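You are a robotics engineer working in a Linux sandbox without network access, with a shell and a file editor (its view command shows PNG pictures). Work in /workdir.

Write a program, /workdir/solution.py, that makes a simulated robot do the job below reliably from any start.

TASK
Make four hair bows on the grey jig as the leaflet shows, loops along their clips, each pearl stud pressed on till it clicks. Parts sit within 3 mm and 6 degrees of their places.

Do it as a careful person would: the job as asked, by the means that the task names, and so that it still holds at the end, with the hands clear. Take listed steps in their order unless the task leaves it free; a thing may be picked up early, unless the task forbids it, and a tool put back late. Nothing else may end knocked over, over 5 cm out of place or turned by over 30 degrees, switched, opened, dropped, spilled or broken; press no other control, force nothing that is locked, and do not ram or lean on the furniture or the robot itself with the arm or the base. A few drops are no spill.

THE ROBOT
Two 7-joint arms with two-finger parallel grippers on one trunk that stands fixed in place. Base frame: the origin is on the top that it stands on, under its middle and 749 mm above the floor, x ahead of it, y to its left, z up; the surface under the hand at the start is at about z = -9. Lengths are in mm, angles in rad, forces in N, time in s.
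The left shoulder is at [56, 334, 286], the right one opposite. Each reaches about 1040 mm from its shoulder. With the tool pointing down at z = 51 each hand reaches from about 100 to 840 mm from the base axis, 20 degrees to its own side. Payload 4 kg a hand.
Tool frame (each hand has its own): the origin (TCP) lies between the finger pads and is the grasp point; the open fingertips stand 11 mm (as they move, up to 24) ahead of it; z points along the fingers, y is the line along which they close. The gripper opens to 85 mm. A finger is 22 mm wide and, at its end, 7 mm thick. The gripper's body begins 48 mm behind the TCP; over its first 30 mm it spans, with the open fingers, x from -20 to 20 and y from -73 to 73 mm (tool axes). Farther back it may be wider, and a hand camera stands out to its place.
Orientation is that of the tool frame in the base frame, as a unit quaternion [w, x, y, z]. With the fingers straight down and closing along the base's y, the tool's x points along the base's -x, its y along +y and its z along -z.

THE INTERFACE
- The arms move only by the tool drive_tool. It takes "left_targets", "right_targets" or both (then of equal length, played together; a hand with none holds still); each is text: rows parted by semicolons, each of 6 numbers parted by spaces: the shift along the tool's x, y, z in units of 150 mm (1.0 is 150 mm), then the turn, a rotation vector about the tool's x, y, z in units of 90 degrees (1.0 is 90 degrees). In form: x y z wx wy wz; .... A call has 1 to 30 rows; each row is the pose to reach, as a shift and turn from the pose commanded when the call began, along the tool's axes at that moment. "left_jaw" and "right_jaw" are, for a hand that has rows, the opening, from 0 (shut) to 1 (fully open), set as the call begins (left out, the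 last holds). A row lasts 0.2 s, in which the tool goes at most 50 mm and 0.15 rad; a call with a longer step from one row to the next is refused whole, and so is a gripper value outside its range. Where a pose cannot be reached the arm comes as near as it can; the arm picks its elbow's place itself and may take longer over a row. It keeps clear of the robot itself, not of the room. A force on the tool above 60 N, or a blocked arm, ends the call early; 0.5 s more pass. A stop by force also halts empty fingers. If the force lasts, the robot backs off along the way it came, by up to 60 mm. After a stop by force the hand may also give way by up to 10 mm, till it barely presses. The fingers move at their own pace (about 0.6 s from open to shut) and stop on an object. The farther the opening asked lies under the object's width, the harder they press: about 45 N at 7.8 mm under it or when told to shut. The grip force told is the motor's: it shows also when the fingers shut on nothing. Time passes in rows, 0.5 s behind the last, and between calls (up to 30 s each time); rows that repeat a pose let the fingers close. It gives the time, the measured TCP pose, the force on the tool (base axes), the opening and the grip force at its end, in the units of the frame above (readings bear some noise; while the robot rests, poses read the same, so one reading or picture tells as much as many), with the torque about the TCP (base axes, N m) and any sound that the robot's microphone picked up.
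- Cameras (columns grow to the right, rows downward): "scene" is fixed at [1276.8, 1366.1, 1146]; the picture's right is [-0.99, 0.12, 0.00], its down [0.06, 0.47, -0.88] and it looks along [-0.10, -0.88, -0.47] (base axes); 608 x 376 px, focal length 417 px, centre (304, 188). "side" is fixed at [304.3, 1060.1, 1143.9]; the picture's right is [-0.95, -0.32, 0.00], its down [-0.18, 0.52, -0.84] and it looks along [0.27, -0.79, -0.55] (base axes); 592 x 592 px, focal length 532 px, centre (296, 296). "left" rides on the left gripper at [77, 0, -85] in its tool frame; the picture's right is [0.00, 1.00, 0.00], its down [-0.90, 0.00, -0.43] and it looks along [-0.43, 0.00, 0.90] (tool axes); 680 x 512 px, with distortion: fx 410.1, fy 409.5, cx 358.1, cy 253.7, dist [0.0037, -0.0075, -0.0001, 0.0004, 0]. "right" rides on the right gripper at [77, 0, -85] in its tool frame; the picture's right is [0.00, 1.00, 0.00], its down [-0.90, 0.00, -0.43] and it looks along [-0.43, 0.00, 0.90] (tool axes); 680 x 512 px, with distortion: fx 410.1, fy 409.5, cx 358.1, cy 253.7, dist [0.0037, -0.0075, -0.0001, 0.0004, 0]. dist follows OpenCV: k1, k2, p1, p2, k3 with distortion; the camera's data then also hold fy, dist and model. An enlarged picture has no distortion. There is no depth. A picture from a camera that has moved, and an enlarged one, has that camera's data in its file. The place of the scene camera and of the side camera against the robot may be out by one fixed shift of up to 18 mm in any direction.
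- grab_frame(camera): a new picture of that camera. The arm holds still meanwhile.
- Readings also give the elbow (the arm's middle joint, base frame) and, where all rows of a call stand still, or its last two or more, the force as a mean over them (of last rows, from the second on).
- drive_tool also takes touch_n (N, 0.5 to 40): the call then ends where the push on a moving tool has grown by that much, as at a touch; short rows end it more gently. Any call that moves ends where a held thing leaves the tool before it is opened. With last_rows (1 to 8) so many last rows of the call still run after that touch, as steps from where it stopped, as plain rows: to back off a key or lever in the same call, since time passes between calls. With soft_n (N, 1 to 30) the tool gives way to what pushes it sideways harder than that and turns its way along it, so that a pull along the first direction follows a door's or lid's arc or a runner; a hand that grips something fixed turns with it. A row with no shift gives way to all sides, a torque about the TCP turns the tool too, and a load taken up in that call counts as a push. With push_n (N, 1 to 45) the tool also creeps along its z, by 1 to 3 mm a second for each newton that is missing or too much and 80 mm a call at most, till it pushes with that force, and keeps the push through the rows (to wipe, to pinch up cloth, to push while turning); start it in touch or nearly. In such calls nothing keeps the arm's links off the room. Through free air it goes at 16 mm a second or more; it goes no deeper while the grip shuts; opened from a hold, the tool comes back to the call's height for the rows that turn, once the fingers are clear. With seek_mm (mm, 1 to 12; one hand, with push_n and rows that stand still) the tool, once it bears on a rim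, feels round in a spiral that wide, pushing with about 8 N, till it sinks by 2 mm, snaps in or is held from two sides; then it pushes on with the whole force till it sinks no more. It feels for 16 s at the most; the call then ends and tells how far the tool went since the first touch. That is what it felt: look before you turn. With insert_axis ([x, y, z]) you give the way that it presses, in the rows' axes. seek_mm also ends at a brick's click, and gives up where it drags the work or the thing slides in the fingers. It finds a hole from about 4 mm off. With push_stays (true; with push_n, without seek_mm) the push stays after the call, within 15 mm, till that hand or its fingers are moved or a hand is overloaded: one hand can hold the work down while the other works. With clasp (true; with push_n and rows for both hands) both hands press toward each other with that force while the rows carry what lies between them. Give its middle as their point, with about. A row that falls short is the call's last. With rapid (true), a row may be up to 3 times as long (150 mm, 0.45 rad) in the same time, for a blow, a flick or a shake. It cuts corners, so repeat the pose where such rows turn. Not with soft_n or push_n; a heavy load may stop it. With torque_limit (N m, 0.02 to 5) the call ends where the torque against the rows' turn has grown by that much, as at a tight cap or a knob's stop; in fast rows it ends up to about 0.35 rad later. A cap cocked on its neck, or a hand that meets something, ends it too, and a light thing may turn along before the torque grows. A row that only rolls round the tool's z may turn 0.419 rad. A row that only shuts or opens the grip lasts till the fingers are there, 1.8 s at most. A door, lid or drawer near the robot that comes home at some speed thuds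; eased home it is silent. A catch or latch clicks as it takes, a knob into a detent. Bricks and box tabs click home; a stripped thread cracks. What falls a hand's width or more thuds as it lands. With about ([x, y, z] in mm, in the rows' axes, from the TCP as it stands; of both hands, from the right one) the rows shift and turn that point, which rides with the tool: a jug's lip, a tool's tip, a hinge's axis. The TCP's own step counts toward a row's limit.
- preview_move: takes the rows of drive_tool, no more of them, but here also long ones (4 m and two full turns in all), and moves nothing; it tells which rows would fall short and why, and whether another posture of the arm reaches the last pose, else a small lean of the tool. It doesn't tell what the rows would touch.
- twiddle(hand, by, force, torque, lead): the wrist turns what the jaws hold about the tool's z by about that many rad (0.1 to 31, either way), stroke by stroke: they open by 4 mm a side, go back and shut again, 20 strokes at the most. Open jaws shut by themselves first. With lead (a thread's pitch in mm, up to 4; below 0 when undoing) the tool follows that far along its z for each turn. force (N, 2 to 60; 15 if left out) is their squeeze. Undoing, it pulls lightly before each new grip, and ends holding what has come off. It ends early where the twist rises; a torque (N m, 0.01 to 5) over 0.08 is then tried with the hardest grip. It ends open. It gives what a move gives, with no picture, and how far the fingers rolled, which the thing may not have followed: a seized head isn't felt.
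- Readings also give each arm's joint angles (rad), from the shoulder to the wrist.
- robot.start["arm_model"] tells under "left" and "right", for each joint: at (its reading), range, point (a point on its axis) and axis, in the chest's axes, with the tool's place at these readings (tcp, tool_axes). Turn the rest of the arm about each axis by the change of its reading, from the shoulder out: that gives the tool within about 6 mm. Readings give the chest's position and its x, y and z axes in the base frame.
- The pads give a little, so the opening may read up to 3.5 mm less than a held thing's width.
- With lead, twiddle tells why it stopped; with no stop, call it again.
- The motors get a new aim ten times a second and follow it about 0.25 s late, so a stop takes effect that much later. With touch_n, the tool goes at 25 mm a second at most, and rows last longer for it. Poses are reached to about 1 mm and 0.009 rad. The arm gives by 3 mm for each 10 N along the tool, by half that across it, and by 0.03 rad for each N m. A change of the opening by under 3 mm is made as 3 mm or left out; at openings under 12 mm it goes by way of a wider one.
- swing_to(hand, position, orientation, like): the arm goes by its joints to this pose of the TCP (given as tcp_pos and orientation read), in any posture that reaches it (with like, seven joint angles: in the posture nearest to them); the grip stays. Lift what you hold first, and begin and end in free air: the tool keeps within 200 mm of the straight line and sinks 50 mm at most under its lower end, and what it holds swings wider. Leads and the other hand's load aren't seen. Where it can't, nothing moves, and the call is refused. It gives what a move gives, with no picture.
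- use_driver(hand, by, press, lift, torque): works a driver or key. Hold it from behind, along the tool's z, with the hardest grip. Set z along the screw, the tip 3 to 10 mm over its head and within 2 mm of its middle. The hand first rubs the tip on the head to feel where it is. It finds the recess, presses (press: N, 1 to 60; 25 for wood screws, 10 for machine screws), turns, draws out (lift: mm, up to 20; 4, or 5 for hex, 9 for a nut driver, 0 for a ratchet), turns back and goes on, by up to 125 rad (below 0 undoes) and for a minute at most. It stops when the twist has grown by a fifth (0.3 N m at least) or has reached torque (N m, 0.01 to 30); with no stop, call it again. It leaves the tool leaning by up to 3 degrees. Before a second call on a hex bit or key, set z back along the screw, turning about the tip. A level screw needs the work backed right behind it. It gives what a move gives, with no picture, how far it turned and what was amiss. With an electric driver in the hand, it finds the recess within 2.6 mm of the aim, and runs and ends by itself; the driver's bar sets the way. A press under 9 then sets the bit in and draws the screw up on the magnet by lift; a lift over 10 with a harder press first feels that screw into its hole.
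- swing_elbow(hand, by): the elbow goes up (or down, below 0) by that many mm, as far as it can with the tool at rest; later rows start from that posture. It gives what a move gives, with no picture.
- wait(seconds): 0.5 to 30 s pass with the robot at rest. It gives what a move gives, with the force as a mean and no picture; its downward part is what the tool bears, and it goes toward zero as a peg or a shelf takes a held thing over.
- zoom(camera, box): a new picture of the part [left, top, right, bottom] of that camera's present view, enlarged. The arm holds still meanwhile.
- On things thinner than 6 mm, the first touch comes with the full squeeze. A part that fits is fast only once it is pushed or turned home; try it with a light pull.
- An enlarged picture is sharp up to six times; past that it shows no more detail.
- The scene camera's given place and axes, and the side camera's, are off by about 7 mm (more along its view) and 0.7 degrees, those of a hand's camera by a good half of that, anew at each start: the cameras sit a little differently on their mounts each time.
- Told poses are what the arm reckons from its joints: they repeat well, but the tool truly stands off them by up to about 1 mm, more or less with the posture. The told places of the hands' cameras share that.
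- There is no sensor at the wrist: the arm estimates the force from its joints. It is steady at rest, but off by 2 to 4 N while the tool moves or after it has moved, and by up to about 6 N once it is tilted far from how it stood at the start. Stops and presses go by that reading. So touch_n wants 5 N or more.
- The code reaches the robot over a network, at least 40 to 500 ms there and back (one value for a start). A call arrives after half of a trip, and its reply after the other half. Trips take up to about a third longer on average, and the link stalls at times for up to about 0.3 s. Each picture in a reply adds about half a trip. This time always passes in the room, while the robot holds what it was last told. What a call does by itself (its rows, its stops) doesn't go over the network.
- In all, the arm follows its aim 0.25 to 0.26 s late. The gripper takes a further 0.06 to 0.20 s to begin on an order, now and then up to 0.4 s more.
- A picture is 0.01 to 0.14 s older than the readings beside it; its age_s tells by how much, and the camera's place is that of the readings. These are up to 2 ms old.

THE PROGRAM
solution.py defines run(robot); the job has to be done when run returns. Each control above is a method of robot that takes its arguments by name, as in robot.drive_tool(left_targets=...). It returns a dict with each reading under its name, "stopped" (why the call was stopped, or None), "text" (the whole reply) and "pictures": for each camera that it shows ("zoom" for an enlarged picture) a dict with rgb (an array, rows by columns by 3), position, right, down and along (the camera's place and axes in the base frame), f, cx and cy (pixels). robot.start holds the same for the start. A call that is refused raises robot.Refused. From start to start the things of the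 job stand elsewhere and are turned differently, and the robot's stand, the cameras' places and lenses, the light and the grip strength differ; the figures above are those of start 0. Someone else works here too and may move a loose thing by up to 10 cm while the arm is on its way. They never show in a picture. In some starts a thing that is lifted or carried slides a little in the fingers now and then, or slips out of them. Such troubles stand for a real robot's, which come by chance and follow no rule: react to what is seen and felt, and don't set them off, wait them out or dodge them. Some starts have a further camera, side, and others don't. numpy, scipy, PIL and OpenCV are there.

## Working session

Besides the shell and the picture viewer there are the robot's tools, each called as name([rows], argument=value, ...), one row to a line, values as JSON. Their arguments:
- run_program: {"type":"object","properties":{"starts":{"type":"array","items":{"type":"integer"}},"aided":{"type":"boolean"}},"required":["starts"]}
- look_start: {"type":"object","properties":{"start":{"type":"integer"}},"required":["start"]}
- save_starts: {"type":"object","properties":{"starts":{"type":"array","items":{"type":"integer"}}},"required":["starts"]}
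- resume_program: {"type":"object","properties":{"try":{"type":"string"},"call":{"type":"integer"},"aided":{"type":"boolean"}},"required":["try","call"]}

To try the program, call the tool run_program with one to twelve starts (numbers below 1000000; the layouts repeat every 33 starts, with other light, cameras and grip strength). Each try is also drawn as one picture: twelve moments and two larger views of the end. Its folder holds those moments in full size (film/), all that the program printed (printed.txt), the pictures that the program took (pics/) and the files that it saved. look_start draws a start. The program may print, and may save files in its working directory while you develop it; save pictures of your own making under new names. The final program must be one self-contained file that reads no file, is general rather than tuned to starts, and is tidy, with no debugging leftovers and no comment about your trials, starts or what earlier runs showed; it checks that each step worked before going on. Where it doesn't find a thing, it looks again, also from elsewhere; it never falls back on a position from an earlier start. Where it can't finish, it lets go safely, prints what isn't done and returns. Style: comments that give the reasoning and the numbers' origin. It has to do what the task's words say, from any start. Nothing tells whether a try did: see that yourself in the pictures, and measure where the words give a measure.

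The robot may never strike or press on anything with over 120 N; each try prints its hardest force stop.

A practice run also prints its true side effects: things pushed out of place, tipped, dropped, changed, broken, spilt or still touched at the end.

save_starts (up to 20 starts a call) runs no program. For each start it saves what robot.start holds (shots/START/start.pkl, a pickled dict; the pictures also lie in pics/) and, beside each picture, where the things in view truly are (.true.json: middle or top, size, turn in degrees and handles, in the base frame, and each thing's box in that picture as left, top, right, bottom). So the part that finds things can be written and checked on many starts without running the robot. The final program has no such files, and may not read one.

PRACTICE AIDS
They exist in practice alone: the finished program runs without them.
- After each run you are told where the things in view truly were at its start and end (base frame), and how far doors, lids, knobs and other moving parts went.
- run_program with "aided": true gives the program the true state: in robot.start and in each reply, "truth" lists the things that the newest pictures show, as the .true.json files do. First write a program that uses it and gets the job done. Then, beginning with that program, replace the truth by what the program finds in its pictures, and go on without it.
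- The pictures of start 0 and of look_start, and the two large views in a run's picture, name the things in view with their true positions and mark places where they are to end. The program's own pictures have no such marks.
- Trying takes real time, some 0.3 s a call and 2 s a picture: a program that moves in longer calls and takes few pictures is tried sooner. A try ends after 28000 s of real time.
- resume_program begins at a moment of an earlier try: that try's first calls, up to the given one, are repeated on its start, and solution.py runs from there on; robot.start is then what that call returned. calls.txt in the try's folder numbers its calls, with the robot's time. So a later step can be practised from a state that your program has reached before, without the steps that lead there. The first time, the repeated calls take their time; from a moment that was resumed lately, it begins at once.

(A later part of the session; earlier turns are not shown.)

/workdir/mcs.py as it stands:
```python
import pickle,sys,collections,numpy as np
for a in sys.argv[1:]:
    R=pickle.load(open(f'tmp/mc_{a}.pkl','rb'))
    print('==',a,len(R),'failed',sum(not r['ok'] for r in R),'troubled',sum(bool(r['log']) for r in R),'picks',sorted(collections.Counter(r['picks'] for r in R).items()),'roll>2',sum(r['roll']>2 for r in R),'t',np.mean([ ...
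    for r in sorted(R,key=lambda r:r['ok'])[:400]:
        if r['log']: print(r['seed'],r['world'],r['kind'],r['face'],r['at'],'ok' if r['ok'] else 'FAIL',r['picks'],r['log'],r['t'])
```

```bash
cd /workdir && cat src/h_plan.py; sed -n 1,250p src/i_maker.py
```

```text
# ----------------------------------------------------------------------------
# Planning grips
# ----------------------------------------------------------------------------

def grips_of(part, drop):
    """Yields (tool, width, hold) that pinch the part's round middle; hold is small near the pads' edges.

    The hand may lean about the line along which it closes, which does not disturb the part.
    That gives it reach, and lets it stand up a part that lies on its side. With drop, the
    fingertips may reach that much farther down the part, which then can't be set right down.
    """
    kind, up = part.kind, part.pose[2, :3]
    floor, pinch = kind.grip
    ground = (kind.shape.corners @ up).min() + 1.8
    if kind in LOOPS:   # the pads only just fit into the waist between the wings
        headings, pitches, offsets = np.radians([0, 180]), range(-12, 13, 6), (0,)
    else:
        headings = np.radians(range(0, 360, 15)) + (bearing(up) if up[2] < 0.98 else 0)
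        pitches, offsets = range(-132, 133, 6), (0, 3.5, -3.5, 7, -7)
    depths = np.arange(15, 1.9, -0.25)   # of the fingertips beyond the pinch
    for heading, pitch in itertools.product(headings, pitches):
        tool = tool_pose(pinch * UP, heading) @ frame(turn=(0, pitch * DEG, 0))
        # The tips have to clear what the part lies on now, and what it will sit on.
        x, y, z = (np.array([UP, up]) @ tool[:3, :3]).T
        room = (pinch - floor + drop, pinch * up[2] - ground) - PAD * abs(x) - 18 * abs(y)
        for offset in offsets if z[1] < -0.45 else ():
            # The deepest grip is the best, but beside a rim or a nest's wall the tips must stay higher.
            for depth in depths[(room + offset * x + depths[:, None] * z >= 0).all(axis=1)][:19:9]:
                grip = tool @ frame((offset, 0, depth - fingertip(kind.width)))
                yield part.pose @ grip, kind.width, depth * (PAD - abs(offset))


def rough_grips_of(part, shoulder):
    """Yields grips that take the part anywhere and any way round, the hand leaning for reach or room.

    The part shifts as the pads close on it, so they only serve to bring it to a better spot.
    """
    shape, outward = part.kind.shape, towards(bearing(part.middle - shoulder) - 90 * DEG)
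    places = (0, 0.7, -0.7, 0.95, -0.95)   # along the part, as shares of its radius
    for along, heading, lean in itertools.product(places, range(0, 360, 30), range(-18, 28, 3)):
        tool = tool_pose(part.middle + along * shape.radius * part.pose[:3, 0],
                         bearing(part.pose[:, 0]) + heading * DEG, lean * DEG * outward)
        points = apply(inverse(tool) @ part.pose, shape.surface)
        _, y, z = points[abs(points[:, 0]) < PAD].T
        width, tool = np.ptp(y), tool @ frame((0, (y.min() + y.max()) / 2, 0))
        pinch = max(z[y < y.min() + 3].min(), z[y > y.max() - 3].min())
        room = tool[2, 3] - part.foot[2] - 1.5 - abs(tool[2, :2]) @ (PAD, width / 2 + 10.5)
        for tips in np.arange(room / -tool[2, 2], pinch + 2, -2.25)[:3]:
            hold = (tips - pinch) * PAD * (1 - abs(along)) * (0.03 if heading % 90 else 1)
            yield tool @ frame((0, 0, tips - fingertip(width - 3))), width, hold


@dataclass
class Goal:
    """Where a part is to go: any of the poses, on top of the parts below."""
    poses: list
    below: list = ()
    drop: float = 0.0     # how far the poses are above where it will come to rest
    rough: bool = False   # whether it only has to get about there


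class Planner:
    """Chooses how a part is gripped, so that the arm can both take it and put it down."""

    def __init__(self, pilot):
        self.pilot, self.arm = pilot, pilot.arm
        self.used = []   # (tool, opening) of grips so far: if a part still lies there, its grip failed

    def strain(self, tool):
        """Small for an upright hand with its last joint mid range."""
        return 1 + tool[2, 2] + 0.003 * self.pilot.twist(tool) ** 2

    def is_open_to(self, tool, boxes, obstacles, ease):
        """Whether the hand can come straight down to the pose from flying height."""
        rise = origin(self.pilot.lifted(tool, FLYING_HEIGHT + 18)) - origin(tool)
        way = (moved(tool, share * rise) for share in (0, 1, 0.3))
        return (self.pilot.lowest(tool) > self.pilot.table - 3
                and all(self.pilot.allows(pose, boxes, obstacles, ease) for pose in way)
                and not any(is_near(tool, other) for other in self.pilot.barred))

    def obstacles_round(self, part, but):
        """Leaves out what the part lies on, which its grips reckon with."""
        obstacles = self.pilot.obstacles(but)
        return obstacles[obstacles[:, 2] > part.foot[2] + 2.5] + UP

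    def setting(self, part, held, width, goal, tight=False):
        """The best pose of the tool that brings the part, so held, to the goal; or None."""
        margin, ease = (0.5, 0.2) if tight else (2, 0.3)
        boxes = hand_boxes(max(width, part.kind.width) + 9, margin)
        obstacles = self.obstacles_round(Thing(part.kind, goal.poses[0]), [part, *goal.below])
        tools = sorted((pose @ inverse(held) for pose in goal.poses), key=self.strain)
        return next((tool for tool in tools if self.is_open_to(tool, boxes, obstacles, ease)), None)

    def grasps(self, part, goal):
        """Yields (tool, width, opening) that suit both the part and the goal."""
        for tool, width, opening in itertools.islice(self.takes(part, goal), 600):
            if self.setting(part, inverse(tool) @ part.pose, width, goal) is not None:
                yield tool, width, opening

    def takes(self, part, goal):
        """Yields the grips for which there is room where the part lies; roomy, upright, firm ones first."""
        # Only a part that is threaded on a post may be gripped round it.
        round_it = [other for other in self.pilot.things
                    if other.mounted and length((other.middle - part.middle)[:2]) < 3]
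        obstacles = self.obstacles_round(part, [part, *round_it])
        carry, options = goal.poses[0] @ inverse(part.pose), []
        grips = rough_grips_of(part, self.arm.shoulder) if goal.rough else grips_of(part, goal.drop)
        for tool, width, hold in grips:
            upright = -(carry @ tool)[2, 2]
            cost = self.strain(tool) + 1 - upright + 1 / hold
            # To less than 12 mm the fingers would go by way of a wider opening.
            for extra, gap, margin in ((0, 4.5, 3), (0.1, 3, 1), (0.5, 1.5, 0)) if upright > 0.45 else ():
                opening = max(width + 2 * gap, 12.5)
                failures = sum(is_near(tool, other) for other, wide in self.used if wide == opening)
                options.append((cost + extra + 0.3 * failures, tool, width, opening, margin))
        for _, tool, width, opening, margin in sorted(options, key=lambda option: option[0]):
            if opening <= OPEN and self.is_open_to(tool, hand_boxes(opening, margin), obstacles, 0.22):
                yield tool, width, opening

    def free_spots(self, part):
        """Six roomy spots nearby and in easy reach: on the jig, the boards or the bench between."""
        tops = [thing for thing in self.pilot.things if thing.kind in (JIG, BOARD)]
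        grid = 30.0 * np.array(list(itertools.product(range(-16, 17), range(-16, 17), [0])))
        outline = faces_of(np.concatenate([top.corners[:, :2] for top in tops]))
        spots = []
        for top in tops:
            if top.kind is JIG:
                bench = origin(top.pose) - JIG_HEIGHT * UP + grid
                spots += [origin(top.pose), *bench[within(bench[:, :2], outline, 10)]]
            else:
                spots += [*apply(top.pose, grid[abs(grid).max(axis=1) <= 90] + BOARD_FLOOR * UP)]
        obstacles, reach = self.pilot.obstacles([part]), 0.93 * self.arm.links[:2].sum()
        spots = [spot for spot in spots if length((spot - self.arm.shoulder)[:2]) < reach]
        room = [length((obstacles[obstacles[:, 2] > spot[2] + 2] - spot)[:, :2]).min() for spot in spots]
        room = np.minimum(np.array(room) - part.kind.shape.radius, 20)
        return [spots[k] for k in np.argsort(length(spots - part.middle) / 50 - room)[:6] if room[k] > 4]

    def stopover(self, part, goal):
        """Where to set down a part that can't be taken to the goal as it lies.

        It is stood up on a free spot, or else laid there so turned that it can be stood up next.
        If it is hemmed in or too far out for that, a rough grip brings it there.
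        """
        kind = part.kind
        spots = [spot for spot in self.free_spots(part) if any(self.grasps(Thing(kind, frame(spot)), goal))]

        def stands(spot):
            # The pads are longer than a stud: stood up from its side, it is let go a little early.
            return [Goal(likes_of(kind, frame(spot + drop * UP)), drop=drop)
                    for drop in ((0, 5, 9) if kind is STUD else (0,))]

        anywhere = Goal([frame()], drop=9 if kind is STUD else 0)
        for spot in spots if any(self.takes(part, anywhere)) else ():
            for stop in stands(spot):
                if any(self.grasps(part, stop)):
                    return stop
        # A loop on edge or a stud on its pearl is let go aslant, a finger's thickness high, to topple back.
        topples = tilt_of(part.pose) > (60 if kind in LOOPS else 105) * DEG
        tipped = moved(part.pose, turn=35 * DEG * unit(turn_between(part.pose[:3, 2], UP)))
        ways = [rough for rough in (False, True) if any(self.takes(part, Goal([part.pose], rough=rough)))]
        for rough, spot, turn in itertools.product(ways, spots, (0, 45, -45, 90, -90, 135, -135, 180)):
            laid = Thing(kind, moved(tipped if rough and topples else part.pose, turn=turn * DEG * UP))
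            laid.pose = moved(laid.pose, spot - laid.foot + (7 * UP if rough and topples else 0))
            stop = Goal([laid.pose], rough=rough)
            if any(self.grasps(part, stop)) and (rough or any(self.grasps(laid, stands(spot)[-1]))):
                return stop
        raise Trouble("the fingers can't get at it")


# ----------------------------------------------------------------------------
# Taking parts and setting them down
# ----------------------------------------------------------------------------

class Hand:
    """Takes one part at a time, and knows how it sits in the fingers."""

    def __init__(self, scout, planner):
        self.scout, self.planner = scout, planner
        self.pilot, self.arm = scout.pilot, scout.arm
        self.source = None   # the tool's pose where it took its load

    def reach_for(self, part, goal):
        """Brings the open fingers down round the part, after a last look at it. Gives its width there."""
        arm, pilot, shape = self.arm, self.pilot, part.kind.shape
        for tool, width, opening in itertools.islice(self.planner.grasps(part, goal), 40):
            if pilot.hover(tool):
                break
        else:
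            raise Trouble("the arm can't get at it")
        print("DBG grasp", origin(tool), round(heading_and_lean(tool)[0] / DEG), heading_and_lean(tool)[1][:2] / DEG, opening, origin(inverse(tool) @ part.pose))
        self.planner.used.append((tool, opening))
        arm.set_jaw(opening)
        self.descend(pilot.lifted(tool, part.corners[:, 2].max() + 6 - pilot.table))
        view = arm.picture(part.middle, shape.radius + 8)
        view.cover += self.scout.cover(part.middle, but=part)
        score, pose = best_fit(shape, [part.pose], [view], (2, 2, 0.1, 0.002, 0.002, 0.02), 1.5)
        print("DBG above", origin(pose) - origin(part.pose), round(score, 2))
        if score < 0.35 or length(origin(pose) - origin(part.pose)) > 2.5:
            self.scout.doubt(part)
            raise Trouble("it isn't under the fingers")
        self.descend(tool)
        return width

    def descend(self, tool):
        if self.arm.feel(tool) > 2.5:
            raise Trouble("the hand touched something on its way down")

    def pick(self, part, goal):
        arm, width = self.arm, self.reach_for(part, goal)
        held = inverse(arm.pose) @ part.pose
        arm.set_jaw(width - part.kind.squeeze)
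        print("DBG shut", arm.opening, arm.robot.last["right_grasp_force"], origin(held))
        if not arm.holds_something() or arm.opening > width + 3:
            arm.set_jaw(max(arm.opening, width) + 9)
            self.scout.doubt(part)
            raise Trouble("the fingers didn't close on its middle")
        if not goal.rough:   # the pads have centred the part and laid its axis flat against them
            held = moved(held, turn=turn_between(held[:3, 2], unit(held[:3, 2] * (1, 0, 1))))
            held[1, 3] = 0
        self.scout.forget(part)
        self.pilot.load, self.source = replace(part, pose=held), arm.aim

    def check_load(self):
        """Measures how the part sits in the fingers now, as it may have slid down."""
        arm, load = self.arm, self.pilot.load
        if not arm.holds_something():
            raise Trouble("it has slipped out of the fingers")
        shape = load.kind.shape
        if load.kind in LOOPS:   # they are soft
            shape = shape.narrowed(min(1, arm.opening / load.kind.width))
        view = arm.picture(apply(arm.pose, load.middle), shape.radius + 12)
        guess, axes = arm.pose @ load.pose, tool_pose(UP, bearing(arm.pose[:, 1]) - 90 * DEG)[:3, :3]
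        guesses = [moved(guess, -slide * UP) for slide in (0, -2, 2, 4, 7)]
        spread = (0.1, 0.3, 2, 0.002, 0.005, 0.05)
        score, pose = best_fit(shape, guesses, [view], spread, 1.5, axes)
        print("DBG load", difference(inverse(arm.pose) @ pose, load.pose) / (1, 1, 1, DEG, DEG, DEG), round(score, 2), arm.opening, T(Thing(load.kind, pose), arm.pose))
        if score < 0.35:
            raise Trouble("it doesn't sit in the fingers as it should")
        # Its size in the picture tells where it is along the line of sight about as well as the grip did.
        guesses = [moved(pose, far * unit(origin(pose) - view.eye)) for far in (0, -2, 2, -4, 4)]
        _, seen = best_fit(shape, guesses, [view], (1, *spread[1:]), 1.5, axes)
        pose = moved(pose, (origin(seen) - origin(pose)) / 2)
        load.pose = inverse(arm.pose) @ pose

    def setting(self, goal):
        """The tool's pose that would set the load at the goal. It never sits quite as was planned."""
        for tight in (False, True):
            tool = self.planner.setting(self.pilot.load, self.pilot.load.pose, self.arm.opening, goal, tight)
            if tool is not None:
                return tool
        raise Trouble("there is no room for the hand at its place")

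    def line_up(self, goal, tool):
        """Hovers over the goal and corrects the tool's pose for how the load sits now."""
        if not self.pilot.hover(tool):
            raise Trouble("the arm can't bring it to its place")
        if not goal.rough:
            self.check_load()
        tools = [pose @ inverse(self.pilot.load.pose) for pose in goal.poses]
        return min(tools, key=lambda other: length(difference(other, tool)[3:]))

    def set_down(self, goal):
        self.arm.feel(moved(self.line_up(goal, self.setting(goal)), -UP))
        self.release()

    def align(self, parts, turns):
        """Turns a bow's loops, by the turns that they lack, with the fingers in both their waists.

        One turned alone would drag the other along. The hand only moves with its fingers
        loose, so that it can't wrench the clip out of the nest.
        """
        arm, pilot, large = self.arm, self.pilot, parts[1]
        half = wrap(turns[-1] - turns[0], np.pi) / 2
        midway = moved(large.pose, turn=-half * UP)
        points = np.concatenate([apply(inverse(midway) @ loop.pose, loop.kind.shape.surface)
                                 for loop in parts[1:3]])
        wide = min(np.ptp(points[abs(points[:, 0]) < PAD + 2, 1]) + 7, OPEN)
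        grip = tool_pose((LARGE.grip[0] + fingertip(wide)) * UP, 0)
        tool = self.planner.setting(large, inverse(grip), wide - 9, Goal(likes_of(LARGE, midway), parts))
        if tool is None or not pilot.hover(tool):
            raise Trouble("the hand can't come over the loops")
        arm.set_jaw(wide)
        self.descend(tool)
        loose = np.arange(LARGE.width + 6, wide - 3, 8)[::-1]
        straight = moved(tool, turn=wrap(turns[0] + half, np.pi) * UP)
        try:
            for pose, opening in [(tool, opening) for opening in loose] + [(straight, LARGE.width - 2)]:
                # The fingertips advance as they close, so the hand rises by as much.
                pose = moved(pose, UP * (fingertip(opening) - fingertip(wide)))
                arm.nudge(line_to(pose, arm.aim, 3))
                arm.set_jaw(opening)
            print("DBG turned", round(wide), arm.opening, 0, arm.robot.last["right_grasp_force"], arm.force)
        finally:
            arm.set_jaw(max(arm.opening, LARGE.width) + 9)
        pilot.rise()

    def put_back(self):
        """Lowers the load where it came from, till it touches, and lets go."""
        if not self.pilot.hover(self.source):
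            self.source = moved(self.arm.aim, UP * (self.pilot.table - self.pilot.lowest(self.arm.aim)))
        self.arm.feel(moved(self.source, -UP))
        self.release()

    def release(self):
        """Opens the fingers and lifts them clear. Gives the part, where it should now be."""
        arm, load = self.arm, self.pilot.load
        part = replace(load, pose=arm.pose @ load.pose)
        arm.set_jaw(max(arm.opening, load.kind.width) + 9)
        self.pilot.load = None
        self.pilot.things.append(part)
        self.pilot.rise()
        return part


# ----------------------------------------------------------------------------
# Making the bows
# ----------------------------------------------------------------------------

SETBACKS = 14   # after so many with one part, its bow is given up
ROUNDS = 110    # sixteen parts, four presses and four checks take 24 if all goes well


@dataclass(eq=False)
class Bow:
    number: int
    site: np.ndarray   # the middle of its nest's floor; later the point there under the post's tip
    parts: list
    setbacks: int = 0
    clicked: bool = False
    checked: bool = False   # whether it was seen whole and straight after the last touch

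    @property
    def step(self):
        """The number of the part that is next; a stud counts as on only once it has clicked."""
        return min(len(self.parts), len(STEPS) - (not self.clicked))

    @property
    def task(self):
        what = STEPS[self.step].name if self.step < len(STEPS) else "last check"
        return f"{what} for bow {self.number + 1}"

    def goal_for(self, kind):
        return Goal(likes_of(kind, self.site @ frame(kind.seat * UP)), list(self.parts))

    def misfit(self, part):
        """The shift and turn that would take the part to its place."""
        return min((difference(pose, part.pose) for pose in self.goal_for(part.kind).poses),
                   key=lambda way: length(way[3:]))

    def bears(self, part):
        """Whether the part is in its place. Till it is pressed, a stud wobbles 2 mm higher."""
        off, slack = self.misfit(part), 1.6 if part.kind is STUD and not self.clicked else 1
        return length(off[:2]) < 2.5 and abs(off[2]) < 3 * slack and length(off[3:5]) < 6 * DEG * slack


class Maker:
    """Takes the parts to the jig one by one, and sees to it that each sits right."""

    def __init__(self, arm):
        self.arm, self.pilot = arm, Pilot(arm)
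        self.scout, self.planner = Scout(self.pilot), Planner(self.pilot)
        self.hand = Hand(self.scout, self.planner)
        self.bows = []
        self.colours = {}

    def prepare(self, turn):
        """Finds the jig, the leaflet and the parts. Another turn (in degrees) gives other views."""
        scout = self.scout
        with self.noting("Raising the arm"):
            self.pilot.take_off()
        scout.find_jig(turn)
        self.colours = scout.read_leaflet(scout.find_leaflet(turn), scout.calibrate(turn))
        print("DBG leaflet", {k.name: np.array(c).tolist() for k, c in self.colours.items()})
        level = frame(origin(scout.jig.pose), bearing(scout.jig.pose[:, 0]) * UP)
        self.bows = [Bow(number, level @ frame(nest), []) for number, nest in enumerate(NESTS)]
        scout.survey(STEPS, scout.jig.middle)

    def choose(self, kind, bow):
        """The nearest loose part that may go on the bow: any clip or stud, but the loop of its colour."""
        self.scout.survey([kind], origin(self.arm.pose))
        parts = self.scout.known(kind)
        if parts and kind in LOOPS:
            # Print and ribbon differ in hue, so the best whole pairing counts.
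            # With a loop missing, it is trusted only where it is also about the nearest.
            unlike = colour_distances([part.colour for part in parts], self.colours[kind])
            print("DBG colours", np.sort([sum(unlike[k, n] for n, k in enumerate(p)) for p in itertools.permutations(range(len(parts)), 4)])[:2].round(3))
            parts = [parts[k] for k, number in zip(*linear_sum_assignment(unlike)) if number == bow.number
                     and (not self.scout.lacks(kind) or unlike[k, number] < unlike[k].min() + 0.03)]
        parts = [part for part in parts if not part.mounted]
        if not parts:
            bow.setbacks += SETBACKS // 4   # the whole bench has been searched
            self.scout.doubts.clear()
            raise Trouble("no such part is in sight")
        return min(parts, key=lambda part: length(part.middle - origin(bow.site)) + 150 * part.tries)

    def locate_site(self, bow, tool):
        """Measures the nest or the post afresh, past the fingers and their load on either side."""
        arm, load, views = self.arm, self.pilot.load, []
        for aside in (36, -36):
            if self.pilot.fly(tool @ frame((0, aside, 0))):
                views.append(arm.picture(origin(bow.site) + UP * (25 if bow.parts else 0), 42))
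                views[-1].cover += load.kind.shape.solids_at(arm.pose @ load.pose)
        level = (3, 3, 0.01, 1e-4, 1e-4, 1e-4)   # its height is known better than these views tell it
        shifts = np.r_[[(0, 0, 0)], ring(2, 0, 6)]
        if bow.parts:
            top = bow.parts[-1]
            guesses = [moved(top.pose, shift) for shift in shifts]
            score, pose = best_fit(top.kind.shape, guesses, views, (*level[:5], 0.1), 1.5, piece=0)
            site = moved(bow.site, (origin(pose) - origin(bow.site)) * (1, 1, 0))
            for view in views:
                view.cover += self.scout.cover(origin(site), but=bow.parts[0])
            clear, post = best_fit(POST, [site], views, level, 1)
            print("DBG post", origin(post) - origin(site), round(clear, 2))
            if clear > 0.4:   # a plain post is proof enough, as a jolt may have turned the loop beneath
                score, site = max(score, clear - 0.2), post
        else:
            for view in views:
                view.cover += self.scout.cover(origin(bow.site))
            nest = frame(NESTS[bow.number])
```

```bash
cd /workdir && sed -n 251,490p src/i_maker.py
```

```text
            guesses = [moved(bow.site @ inverse(nest), shift) for shift in shifts]
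            score, pose = best_fit(JIG.shape, guesses, views, level, 1.5)
            site = pose @ nest
        print("DBG site", bow.number, origin(site) - origin(bow.site), round(score, 2))
        if score < 0.35:
            raise Trouble("its place on the jig doesn't look as it should")
        bow.site = moved(bow.site, origin(site) - origin(bow.site))

    def insert(self, bow):
        """Brings the load into the nest or onto the post, by sight, and down it by touch."""
        kind = self.pilot.load.kind
        travel = (POST_HEIGHT if bow.parts else NEST_HEIGHT) - kind.seat
        # The play is 0.5 mm a side, and the nest's chamfer or the post's tip adds 1 mm.
        # If the part lands on a rim, it is lifted and tried about that far to each side.
        nudges = ring(1.5, 0, 6)
        for some in (nudges[:0], nudges[::3], nudges[[1, 4, 2, 5]]):
            tool = self.hand.setting(bow.goal_for(kind))
            self.locate_site(bow, tool)
            tool = self.hand.line_up(bow.goal_for(kind), tool)
            for nudge in np.r_[[(0, 0, 0)], some]:
                aim = moved(tool, apply(frame(turn=UP * (bearing(tool[:, 1]) + 90 * DEG)), nudge))
                self.pilot.glide(moved(aim, UP * (travel + 4)))
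                self.arm.feel(moved(aim, -1.5 * UP))
                print("DBG down", nudge[:2], difference(self.arm.pose, aim)[:3], self.arm.force, self.arm.opening)
                if self.arm.pose[2, 3] - aim[2, 3] < 0.55 * travel:
                    return
                self.pilot.glide(moved(aim, UP * (travel + 4)))
        raise Trouble("it doesn't go down in its place")

    def inspect(self, part, bow):
        """Looks whether the part is down in its place, and once more from the side if it seems not."""
        for turn in (0, 70):
            seen = self.scout.measure(part, self.pilot.gazing(part.middle, -UP, turn * DEG))
            print("DBG misfit", bow.misfit(part) / (1, 1, 1, DEG, DEG, DEG))
            if seen and bow.bears(part):
                off = bow.misfit(part)   # what it rests on tells its height and tilt better
                part.pose = moved(part.pose, off[2] * UP, off[3:] * (1, 1, 0))
                return True
        return False

    def mount(self, kind, bow):
        """Fetches the part, sets it in its place and checks it there."""
        print("DBG ====", kind.name, bow.number)
        part, goal = self.choose(kind, bow), bow.goal_for(kind)
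        part.tries += 1
        # It is measured with the hand turned as for the grip, so that the arm's errors cancel.
        from_above = self.pilot.gazing(part.middle, -UP), 0, 25
        tool, _, opening = next(self.planner.grasps(part, goal), from_above)
        self.arm.set_jaw(opening)
        self.scout.examine(part, tool)
        if not bow.bears(part):
            if not any(self.planner.grasps(part, goal)):
                stop = self.planner.stopover(part, goal)
                print("DBG stopover", origin(stop.poses[0]), stop.poses[0][:3, 2], stop.drop, stop.rough)
                self.hand.pick(part, stop)
                self.hand.set_down(stop)
                return
            self.hand.pick(part, goal)
            self.arm.clicks = 0
            self.insert(bow)
            part = self.hand.release()
            bow.clicked = kind is STUD and self.arm.clicks > 0
        if not self.inspect(part, bow):
            raise Trouble("it doesn't sit in its place")
        part.mounted, bow.setbacks = True, 0
        bow.parts.append(part)
        if kind is not CLIP:
            self.straighten(bow)

    def measure_turns(self, bow):
        """Looks straight down on the bow. Gives the turn that each of its loops lacks."""
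        middle, loops = bow.parts[1].middle, bow.parts[1:3]
        view = self.pilot.look(middle, self.pilot.gazing(middle, -UP), 190, LARGE.shape.radius + 8)
        fingers = view.cover
        for loop in loops[::-1]:
            view.cover = fingers + self.scout.cover(middle, but=loop)
            guesses = [moved(loop.pose, turn=turn * DEG * UP) for turn in (-3, 3, *range(0, 180, 6))]
            score, loop.pose = best_fit(loop.kind.shape, guesses, [view], (1, 1, 0.01, 1e-4, 1e-4, 0.1), 2)
            print("DBG yaw", loop.kind.name, np.round([bow.misfit(loop)[5] / DEG, score], 2), T(loop))
            if score < 0.35:
                raise Trouble(f"the {loop.kind.name} can't be made out on the post")
        return [bow.misfit(loop)[5] for loop in loops]

    def straighten(self, bow):
        """Loops turn freely on the post. The task allows 6 degrees; they are brought well within that."""
        for limit in (2.5, 2.5, 3.5, 4.5):
            turns = self.measure_turns(bow)
            if np.abs(turns).max() < limit * DEG:
                return
            for other in self.bows:   # the fingers come near them, so they are looked at again
                other.checked = False
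            self.hand.align(bow.parts, turns)
        raise Trouble("the loops don't stay along the clip")

    def press(self, bow):
        """Presses on the pearl with the shut fingertips, ever harder, till the click is heard."""
        arm, stud = self.arm, bow.parts[-1]
        on_top = tool_pose((STUD.shape.corners[:, 2].max() + fingertip(0)) * UP, 0)
        tool = self.planner.setting(stud, inverse(on_top), 0, bow.goal_for(STUD))
        arm.set_jaw(0)
        if tool is None or not self.pilot.hover(tool):
            raise Trouble("the hand can't come over it")
        arm.clicks, shift = 0, np.zeros(3)
        if arm.feel(moved(tool, -UP)) > 7:
            raise Trouble("it stands too high to be on the post")
        print("DBG touch", origin(arm.pose) - origin(tool))
        for _ in range(24):
            # Push fits take up to about 42 N, the reading may be 4 N out, and the arm stops at 60.
            if arm.clicks or length(arm.force) > 53 or arm.pose[2, 3] < tool[2, 3] - 5:
                break
            # The arm gives by 1.5 mm for 3 to 5 N. It gives sideways too, which would tip the clip.
            step = (origin(tool) - origin(arm.pose)) * (1, 1, 0) - 1.5 * UP
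            shift += step
            if arm.follow([moved(arm.aim, step)] * 2):
                break
            print("DBG push", shift, origin(arm.pose) - origin(tool), arm.force, arm.opening)
        arm.follow(line_to(moved(arm.aim, -shift), arm.aim, 3))
        bow.clicked = arm.clicks > 0
        self.pilot.rise()
        if not bow.clicked:
            raise Trouble("it doesn't click")

    def check(self, bow):
        """A finished bow has its stud right down, at its place, and its loops along the clip."""
        if not self.inspect(bow.parts[-1], bow):
            raise Trouble("the stud has clicked, but the bow doesn't sit right")
        self.straighten(bow)
        bow.checked, bow.setbacks = True, 0

    def free_hand(self):
        """Puts back what the hand still holds, lifts it clear and opens it."""
        if self.pilot.load and self.arm.holds_something():
            self.hand.put_back()
        self.pilot.load = None
        self.pilot.rise()
        self.arm.set_jaw(OPEN)

    def recover(self, bow):
        """Frees the hand, and looks at how things lie wherever something went wrong."""
        spots = []
        for _ in range(3):
            spots.append(np.r_[origin(self.arm.pose)[:2], self.pilot.table + BOARD_FLOOR])
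            self.arm.picture(spots[-1], WHOLE)   # DBG
            with self.noting("Freeing the hand"):
                self.free_hand()
                break
        for spot in spots:
            self.scout.scan(spot)
        if bow.setbacks > 1:
            self.follow_jig()
            if bow.parts and not bow.clicked and not self.is_covered(bow):
                if not self.inspect(bow.parts[-1], bow):
                    bow.parts.pop().mounted = False

    def is_covered(self, bow):
        """Whether a part that is still to go on may be lying on the bow and hiding it."""
        kind = STEPS[bow.step]
        near = [part for part in self.scout.known(kind) if length((part.middle - origin(bow.site))[:2]) < 50]
        return kind is not bow.parts[-1].kind and (self.scout.lacks(kind) or bool(near))

    def follow_jig(self):
        """The jig is loose. If it has been moved, all that is on it has gone along."""
        jig = self.scout.jig
        view = self.pilot.look(jig.middle, self.pilot.gazing(jig.middle, -UP), 400, WHOLE)
        view.cover += self.scout.cover(jig.middle)
        found = self.scout.spot_large(JIG, view, origin(jig.pose), 130, 0.35)
        if not found:
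            raise Trouble("the jig can't be made out")
        jig.pose = max(likes_of(JIG, found.pose), key=lambda pose: pose[:, 0] @ jig.pose[:, 0])
        for bow in self.bows:
            nest = jig.pose @ frame(NESTS[bow.number])
            print("DBG jig", difference(nest, bow.site))
            if length(origin(nest) - origin(bow.site)) > 2:   # more than the clip's play
                for part in bow.parts:
                    part.pose = nest @ inverse(bow.site) @ part.pose
                bow.site = nest

    @contextlib.contextmanager
    def noting(self, what):
        """Tells of a step that fails, and goes on. A fit that is left without data fails its step too."""
        try:
            yield
        except (Trouble, self.arm.robot.Refused, ValueError, IndexError) as trouble:
            print(f"{what}: {trouble}")

    def work(self):
        """Does each step of the leaflet on all four bows before the next."""
        for _ in range(ROUNDS):
            bows = [bow for bow in self.bows if not bow.checked and bow.setbacks < SETBACKS]
            if not bows:
                return
            # A bow that keeps failing waits for the others, which may clear the way for it.
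            bow = min(bows, key=lambda bow: (bow.step, bow.setbacks // 4, -len(bow.parts), -bow.setbacks))
            if bow.setbacks % 5 == 0:   # what stood in the arm's way may be gone by now
                self.pilot.barred.clear()
            bow.setbacks += 1
            with self.noting(f"The {bow.task}"):
                if len(bow.parts) < len(STEPS):
                    self.mount(STEPS[bow.step], bow)
                elif not bow.clicked:
                    self.press(bow)
                else:
                    self.check(bow)
                continue
            with self.noting("Looking things over"):
                self.recover(bow)

    def finish(self):
        """Takes the hand well clear, looks at all the bows from there, and tells what isn't done."""
        undone = [f"all from the {bow.task} on" for bow in self.bows if not bow.checked]
        with self.noting("Taking the hand away"):
            self.free_hand()
            if self.bows:
                middle = self.scout.jig.middle
                view = self.pilot.look(middle, self.pilot.gazing(middle, -UP), 360, 135)
                undone += [f"bow {bow.number + 1}, which has left its place" for bow in self.bows
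                           if bow.checked and self.scout.is_gone(bow.parts[-1], view)]
        if undone or not self.bows:
            print(f"Not done: {'; '.join(undone) or 'all four bows'}.")
        else:
            print("All four bows are made.")


def run(robot):
    maker, idle = Maker(Arm(robot, "right")), Arm(robot, "left")
    maker.pilot.things.append(Thing(COLUMN, frame(idle.shoulder * (1, 1, 0))))
    with maker.noting("Parking the left arm"):   # the right one reaches all things, and needs the room
        idle.swing(tool_pose(idle.shoulder + 400 * towards(60 * DEG) + 80 * UP, -120 * DEG))
    for turn in (0, 20, -20):
        with maker.noting("Looking round"):
            maker.prepare(turn)
            break
    maker.work()
    maker.finish()
```

```bash
cd /workdir && cat src/g_scout.py
```

```text
# ----------------------------------------------------------------------------
# Finding the things
# ----------------------------------------------------------------------------

WHOLE = 1000.0   # a radius that takes in the camera's whole view


def colour_distances(these, those):
    """How unlike each of these colours is to each of those. Red and pink make about 0.1."""
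    def hues(colours):
        red, green, blue = np.transpose(colours) / (np.sum(colours, axis=1) + 1.0)
        chroma = np.c_[(red - green) * 0.866, (red + green) / 2 - blue]
        return chroma / (length(chroma)[:, None] + 0.1)   # gloss pales a colour but keeps its hue
    return length(hues(these)[:, None] - hues(those)) ** 2


class Scout:
    """Finds the things with the hand camera and keeps the pilot's list of them."""

    def __init__(self, pilot):
        self.pilot, self.arm = pilot, pilot.arm
        self.jig = self.leaflet = None
        self.surveys = 0
        self.doubts = []   # places where a part seemed to be, and wasn't at a closer look

    def known(self, kind):
        return [thing for thing in self.pilot.things if thing.kind is kind]

    def tops(self):
        return [self.jig, *self.known(BOARD)]

    def lacks(self, kind):
        return len(self.known(kind)) < len(NESTS)

    def misses(self, kind):
        return self.surveys > 0 and self.lacks(kind)

    def forget(self, thing):
        if thing in self.pilot.things:
            self.pilot.things.remove(thing)

    def doubt(self, part):
        """A rim or a nest can look like a part. To be found there again, it has to show more clearly."""
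        if not part.mounted:
            self.forget(part)
            self.doubts.append(part.middle)

    def renew(self, old, new):
        self.forget(old)
        self.pilot.things.append(new)
        return new

    def cover(self, point, but=None):
        """The solids of the mounted parts near a point."""
        return [solid for thing in self.pilot.things for solid in thing.solids
                if thing.mounted and thing is not but and length(thing.middle - point) < 130]

    def spot_large(self, kind, view, point, reach, least, height_spread=0.1):
        """The jig, the leaflet or a board within reach of the point, if the view shows one."""
        step = 5
        found = view.search(kind.shape, turns_of(kind, frame(point), 1.3 * step), reach, step)
        guesses = [guess for score, guess in itertools.islice(found, 5) if score > 0.45]
        spread = (20, 20, height_spread, 0.001, 0.001, 0.1)
        score, pose = best_fit(kind.shape, guesses, [view], spread, step)
        if score > 0.25:   # it may have caught on the wrong side of a rim, 5 mm wide
            guesses = [pose] + [pose @ frame(shift) for shift in ring(5, 0, 8)]
            score, pose = best_fit(kind.shape, guesses, [view], spread, 2)
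        print("DBG spot", kind.name, round(score, 2), score and origin(pose))
        return Thing(kind, pose) if score > least else None

    def find_jig(self, turn):
        """Looks down in front of the robot, from higher than the leaflet stands."""
        for x, y in ((450, -30), (450, -230), (400, 170), (620, -100), (280, -30)):
            point = np.array([x, y, self.pilot.table + JIG_HEIGHT])
            view = self.pilot.look(point, self.pilot.gazing(point, -UP, turn * DEG), 490, WHOLE)
            if jig := self.spot_large(JIG, view, point, 250, 0.5, height_spread=12):
                self.jig = self.renew(self.jig, jig)
                return
        raise Trouble("the jig is nowhere in sight")

    def find_leaflet(self, first_turn):
        """Looks round from above the jig, first towards the shoulder."""
        middle = origin(self.jig.pose) - JIG_HEIGHT * UP
        for turn in first_turn + np.array([0, 30, -30, 70, -70, 120, -120, 180]):
            point = middle + 200 * towards(bearing(self.arm.shoulder - middle) + turn * DEG)
            tool = self.pilot.gazing(point, point - middle - 430 * UP, np.clip(turn, -120, 120) * DEG)
            view = self.pilot.look(point + 100 * UP, tool, 520, WHOLE)
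            if found := self.spot_large(PRINT, view, point, 220, 0.5, height_spread=12):
                self.leaflet = self.renew(self.leaflet, Thing(LEAFLET, found.pose))
                return view
        raise Trouble("the leaflet is nowhere in sight")

    def calibrate(self, first_turn):
        """Views of the jig from three sides, at several slants and offsets, fix the camera's errors."""
        middle = origin(self.jig.pose)
        views = []
        for turn, slant, distance, aside in ((80, 15, 320, 40), (80, -12, 270, -40), (0, -18, 270, 0),
                                             (0, 10, 290, -90), (0, 10, 290, 90), (0, 28, 270, 0),
                                             (-80, -12, 270, 40), (-80, 15, 320, -40)):
            tool = tool_pose(middle, bearing(self.arm.shoulder - middle) + (first_turn + turn) * DEG)
            slanted = tool @ frame(turn=(0, slant * DEG, 0))
            views.append(self.pilot.look(middle, slanted, distance, 125, aside))
        calibrate(self.jig, views, self.arm.correction)
        scores = [agreement(JIG.shape, self.jig.pose, [view]) for view in views]
        print("DBG cal", np.round(scores, 2), origin(self.jig.pose), origin(self.arm.correction))
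        if np.median(scores) < 0.45:
            self.arm.correction = np.eye(4)
            raise Trouble("the pictures of the jig don't agree with each other")
        self.pilot.table = origin(self.jig.pose)[2] - JIG_HEIGHT
        self.pilot.home = tool_pose(middle, bearing(self.arm.shoulder - middle))
        return views

    def read_leaflet(self, first_view, jig_views):
        """The colours that the leaflet shows for each nest of the jig, by the kind of loop."""
        leaflet = self.leaflet
        point = np.r_[origin(leaflet.pose)[:2], self.pilot.table]
        leaflet.pose = (self.spot_large(PRINT, first_view, point, 40, 0.5, height_spread=3) or leaflet).pose
        middle, normal = origin(leaflet.pose @ DRAWING), (leaflet.pose @ SHEET)[:3, 2]
        for turn in (0, 40, -40):
            view = self.pilot.look(middle, self.pilot.gazing(middle, -normal - UP, turn * DEG), 320, 85)
            guesses = [moved(leaflet.pose, shift) for shift in np.r_[[(0, 0, 0)], ring(8, 0, 6)]]
            _, pose = best_fit(PRINT.shape, guesses, [view], (5, 5, 5, 0.005, 0.005, 0.02), 5, piece=0)
            print("DBG read", agreement(PRINT.shape, pose, [view], piece=0), origin(pose) - origin(leaflet.pose))
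            if agreement(PRINT.shape, pose, [view], piece=0) > 0.6:
                break
        else:
            raise Trouble("the leaflet's view from above can't be made out")

        def drawn(places):
            return view.colour(apply(pose @ DRAWING, np.concatenate([ring(2, 0, 8) + p for p in places])))

        dots = [np.median([seen.colour(apply(self.jig.pose, ring(3, 0, 8) + dot)) for seen in jig_views
                           if seen.shows(apply(self.jig.pose, ring(6, 0, 8) + dot)).all()], axis=0)
                for dot in DOTS]
        # The jig lies as it is drawn, or turned by half a turn, which swaps opposite nests.
        unlike = colour_distances(dots, [drawn([dot]) for dot in DOTS])
        nests = np.roll(NESTS, min((0, 2), key=lambda k: np.trace(np.roll(unlike, k, axis=1))), axis=0)
        print("DBG dots", np.trace(unlike), np.trace(np.roll(unlike, 2, axis=1)))
        # A small loop's wings end 28 mm from the post, and a large one's show beyond them.
        return {kind: [drawn([nest + (out, 0, 0), nest - (out, 0, 0)]) for nest in nests]
                for kind, out in ((LARGE, 34), (SMALL, 19))}

    def stations(self):
        """Spots 200 mm apart, all over the bench beside and in front of the leaflet.

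        Steel mirrors the bench and hardly shows from some places, so each survey has other spots.
        """
        middle = origin(self.jig.pose) - BOARD_FLOOR * UP
        shift = 100 * towards(2.4 * self.surveys) * (self.surveys > 0)
        spots = []
        for i, j in itertools.product(range(-4, 5), repeat=2):
            spot = middle + shift + self.leaflet.pose[:3, :3] @ (200 * i + 100 * j, 173 * j, 0)
            along, behind, _ = apply(inverse(self.leaflet.pose), spot)
            if (length(spot - middle) < 650 and length((spot - self.arm.shoulder)[:2]) < 900
                    and spot[0] > 50 and behind < (120 if abs(along) > 180 else 0)):
                spots.append(spot)
        return spots

    def overlook(self, spot, radius):
        """Walls may stand near the bench's ends, so the hand keeps towards the jig."""
        slant = 0.45 * (spot - origin(self.jig.pose)) - 440 * UP
        view = self.pilot.look(spot, self.pilot.gazing(spot, slant), 440, radius)
        view.cover += self.leaflet.solids
        return view

    def survey(self, kinds, near):
        """Looks the bench over, beginning near a point, till four parts of each kind are known."""
        spots = self.stations()
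        while spots and any(map(self.lacks, kinds)):
            centres = np.array([thing.middle for thing in self.tops()])
            costs = [length(spot - near) + 3 * length(centres - spot).min() for spot in spots]
            near = spots.pop(np.argmin(costs))
            self.scan(near)
        self.surveys += 1

    def scan(self, spot):
        """Brings the list up to date with what lies round a spot."""
        try:
            if len(self.known(BOARD)) < 2:
                self.spot_board(spot)
            view = self.overlook(spot, 165)
        except Trouble as trouble:
            print("Skipping a look:", trouble)
            return
        for thing in list(self.pilot.things):
            if thing.kind in STEPS and not thing.mounted and self.is_gone(thing, view):
                print("DBG gone", thing.kind.name, thing.middle)
                self.forget(thing)
            else:
                view.explain(thing)
        finds = [find for kind in (LARGE, SMALL, STUD, CLIP) for find in self.spot_parts(kind, view, spot)]
        if finds:
            self.confirm(finds)

    def spot_board(self, spot):
        """A board that shows in a wide view round the spot is then measured from over its own middle."""
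        point = np.r_[spot[:2], self.pilot.table]
        for radius, reach, least in ((WHOLE, 300, 0.3), (190, 30, 0.45)):
            view = self.overlook(point, radius)
            for thing in self.pilot.things:
                view.explain(thing)
            board = self.spot_large(BOARD, view, point, reach, least)
            if not board or any(length(board.middle - top.middle) < 195 for top in self.tops()):
                return
            point = origin(board.pose)
        self.pilot.things.append(board)

    def is_gone(self, part, view):
        shape = part.kind.shape
        if not view.shows(part.corners).all():
            return False
        pose = fit(shape, part.pose, [view], (2, 2, 1, 0.01, 0.01, 0.02), 1.5)
        return agreement(shape, pose, [view]) < 0.25

    def spot_parts(self, kind, view, spot):
        """The new parts that the view seems to show. For one that has gone missing, it looks harder."""
        faces = [turns_of(kind, rest, 2.5) for rest in rests_of(kind, spot - 3 * UP)]
        usual = sum(faces[:1 if kind in LOOPS else 2], [])
        if not self.misses(kind):
            return list(self.candidates(kind, view, usual, 220, 0.02))
        # It may have fallen onto the jig or a bow, and stand on edge or lean there.
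        rises = (0, 14, 30, 45) if length(spot - self.jig.middle) < 200 else (0,)
        level = [moved(pose, rise * UP) for pose in sum(faces, []) for rise in rises]
        finds = list(self.candidates(kind, view, level, 220, 0.02))
        if all(score < 0.7 for score, _, _ in finds):
            if kind in LOOPS:   # its edges may lie over those of the bow beneath
                view = self.arm.picture(spot, 165)
                for thing in self.pilot.things:
                    if thing.kind is kind or not thing.mounted:
                        view.explain(thing)
            tips = np.r_[ring(20 * DEG, 0, 6), ring(40 * DEG, 0, 8)]
            tipped = [moved(pose, (rise + 5) * UP, tip) for pose in usual for rise in rises for tip in tips]
            finds += self.candidates(kind, view, tipped, 130, 0.1)
        return finds

    def candidates(self, kind, view, poses, reach, tilt):
        """Yields (agreement, part, enlarged picture) for parts that lie about like one of the poses."""
        shape, spread = kind.shape, (5, 5, 6, tilt, tilt, 0.1)
        for score, guess in itertools.islice(view.search(shape, poses, reach, 2), 8):
            if score < 0.42:
                break
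            part = Thing(kind, fit(shape, guess, [view], spread, 2))
            if agreement(shape, part.pose, [view]) < 0.33:
                continue
            close = self.arm.picture(part.middle, shape.radius + 8)
            part.pose = fit(shape, part.pose, [close], spread, 1.5)
            print("DBG cand", kind.name, reach, part.middle.round(), round(tilt_of(part.pose) / DEG), np.round([score, agreement(shape, part.pose, [view]), agreement(shape, part.pose, [close]), agreement(shape, part.pose, [close], piece=0)], 2), T(part))
            score = agreement(shape, part.pose, [close])
            if score > 0.4:
                yield score, part, close
            if score > 0.7:
                view.explain(part)

    def confirm(self, finds):
        """A second view tells true parts, and their heights, from marks on the floor or a wall."""
        if not any(self.pilot.fly(self.arm.aim @ frame((0, aside, 0))) for aside in (70, -70)):
            return
        rated = []
        for _, part, first in finds:
            shape = part.kind.shape
            views = [first, self.arm.picture(part.middle, shape.radius + 12)]
            _, part.pose = locate(part, views, np.arange(0, 60, 6) - self.height_of(part))
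            if part.kind in LOOPS:
                # The wings are open at their edges, so of a loop on edge only the hub tells.
                places = oblong(0.6 * shape.radius, 4, 10) if tilt_of(part.pose) < 1 else ring(2, 5, 4)
                patches = np.concatenate([places + shift for shift in ring(2, 0, 8)])
                part.colour = first.colour(apply(part.pose, patches))
            slack = (1, 1, 1, 0.002, 0.002, 0.002)   # from so far, the two views may differ by a millimetre
            scores = [best_fit(shape, [part.pose], [view], slack, 1.5, piece=0)[0] for view in views]
            rated.append((min(scores), part))
            print("DBG conf", part.kind.name, part.middle.round(), np.round([origin(part.pose)[2] - self.pilot.table, rated[-1][0]], 2), T(part))
        for score, part in sorted(rated, key=lambda entry: -entry[0]):
            doubts = sum(length(place - part.middle) < 20 for place in self.doubts)
            # A faint likeness of a missing clip is worth the close look that comes before any grip.
            lenient = part.kind is CLIP and self.misses(CLIP) and not doubts
            if score > (0.36 if lenient else min(0.48 + 0.07 * doubts, 0.68)) and self.can_be_there(part):
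                self.pilot.things.append(part)
                print("DBG new", part.kind.name, part.middle.round())

    def height_of(self, part):
        return part.foot[2] - self.pilot.table

    def clashes(self, part):
        """The other parts, and any arm's base, that it would lie within. On a post, unlike parts do."""
        return [other for other in self.pilot.things
                if other is not part and other.kind in (COLUMN, *STEPS) and part.overlaps(other)
                and (other.kind is part.kind or not other.mounted)]

    def can_be_there(self, part):
        """A part lies clear of the robot's trunk, on something, and not within another part."""
        on_jig = length(part.middle - self.jig.middle) < 170
        highest = JIG_HEIGHT + POST_HEIGHT if on_jig else BOARD_FLOOR + 12
        return (length(part.middle[:2]) > 100 and -5 < self.height_of(part) < highest
                and not self.clashes(part))

    def examine(self, part, tool):
        """Measures a loose part. Whatever else was listed in its place is then taken off the list."""
        if not self.measure(part, tool) or any(other.mounted for other in self.clashes(part)):
            self.doubt(part)
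            raise Trouble("it isn't where it was seen")
        for other in self.clashes(part):
            if other.kind in STEPS:
                self.forget(other)

    def measure(self, part, tool):
        """Fits the part to two close views, taken with the hand turned like tool.

        Unless they plainly show it upright, two more are taken across the first ones.
        """
        shape, views = part.kind.shape, []
        twist = self.pilot.twist(tool)
        across = self.pilot.gazing(part.middle, -UP, twist - np.copysign(90 * DEG, twist))
        for stance, margin in ((tool, 12), (across, 24)):
            for aside in (35, -35):
                views.insert(0, self.pilot.look(part.middle, stance, 190, shape.radius + margin, aside))
                views[0].cover += self.cover(part.middle, but=part)
            score, pose = locate(part, views, range(-12, 13, 3))
            if score > 0.65 and tilt_of(pose) < 0.1:
                break
        print("DBG measure", part.kind.name, len(views), origin(pose), np.round([origin(pose)[2] - self.pilot.table, tilt_of(pose) / DEG, score], 2), T(Thing(part.kind, pose)))
        # The views tell its height to a millimetre or so. What it lies flat on tells it better.
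        level = (2, 2, 0.01, 1e-4, 1e-4, 0.05)
        flat = best_fit(shape, self.rests_near(part.kind, pose), views, level, 1, piece=0)
        if flat[0] > max(score - 0.15, 0.45):
            score, pose = flat
            print("DBG flat", round(score, 2), T(Thing(part.kind, pose)))
        if score > 0.45:
            part.pose = pose
        return score > 0.45

    def rests_near(self, kind, pose):
        """Yields the pose laid flat on the bench, a board or the jig, if it is nearly so."""
        for level in (0, BOARD_FLOOR, JIG_HEIGHT):
            for rest in rests_of(kind, (self.pilot.table + level) * UP):
                axis = 0 if tilt_of(rest) < 0.5 else 2
                rest = moved(rest, turn=UP * (bearing(pose[:, axis]) - bearing(rest[:, axis])))
                shift = apply(pose, kind.shape.middle) - apply(rest, kind.shape.middle)
                if abs(shift[2]) < 3 and np.allclose(abs(pose[2, :3]), abs(rest[2, :3]), atol=0.1):
                    yield moved(rest, shift * (1, 1, 0))
```

```bash
cd /workdir && export OMP_NUM_THREADS=1 && (timeout 560 python mc.py a 100 200 > tmp/mca.out 2>&1 & timeout 560 python mc.py b 100 200 "
_i=Arm.__init__
def i2(s,*a):
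    _i(s,*a);s.limits[4]=-2.2,2.2
Arm.__init__=i2" > tmp/mcb.out 2>&1 ; wait); tail -3 tmp/mca.out tmp/mcb.out; python mcs.py a b
```

```text
== a 73 failed 0 troubled 0 picks [(1, 30), (2, 12), (3, 26), (4, 5)] roll>2 9 t 7.6
== b 72 failed 0 troubled 0 picks [(1, 29), (2, 12), (3, 26), (4, 5)] roll>2 0 t 7.6tail: option used in invalid context -- 3
```

```bash
cd /workdir && export OMP_NUM_THREADS=1 && (nohup python mc.py a 200 500 > tmp/mca.out 2>&1 & nohup python mc.py b 200 500 "
_i=Arm.__init__
def i2(s,*a):
    _i(s,*a);s.limits[4]=-2.2,2.2
Arm.__init__=i2" > tmp/mcb.out 2>&1 ; wait); cat tmp/mca.out tmp/mcb.out; python mcs.py a b
```

```text
Still running in the background as job /tmp/bash_jobs.1000/d989da12363d (pid 11046).
```

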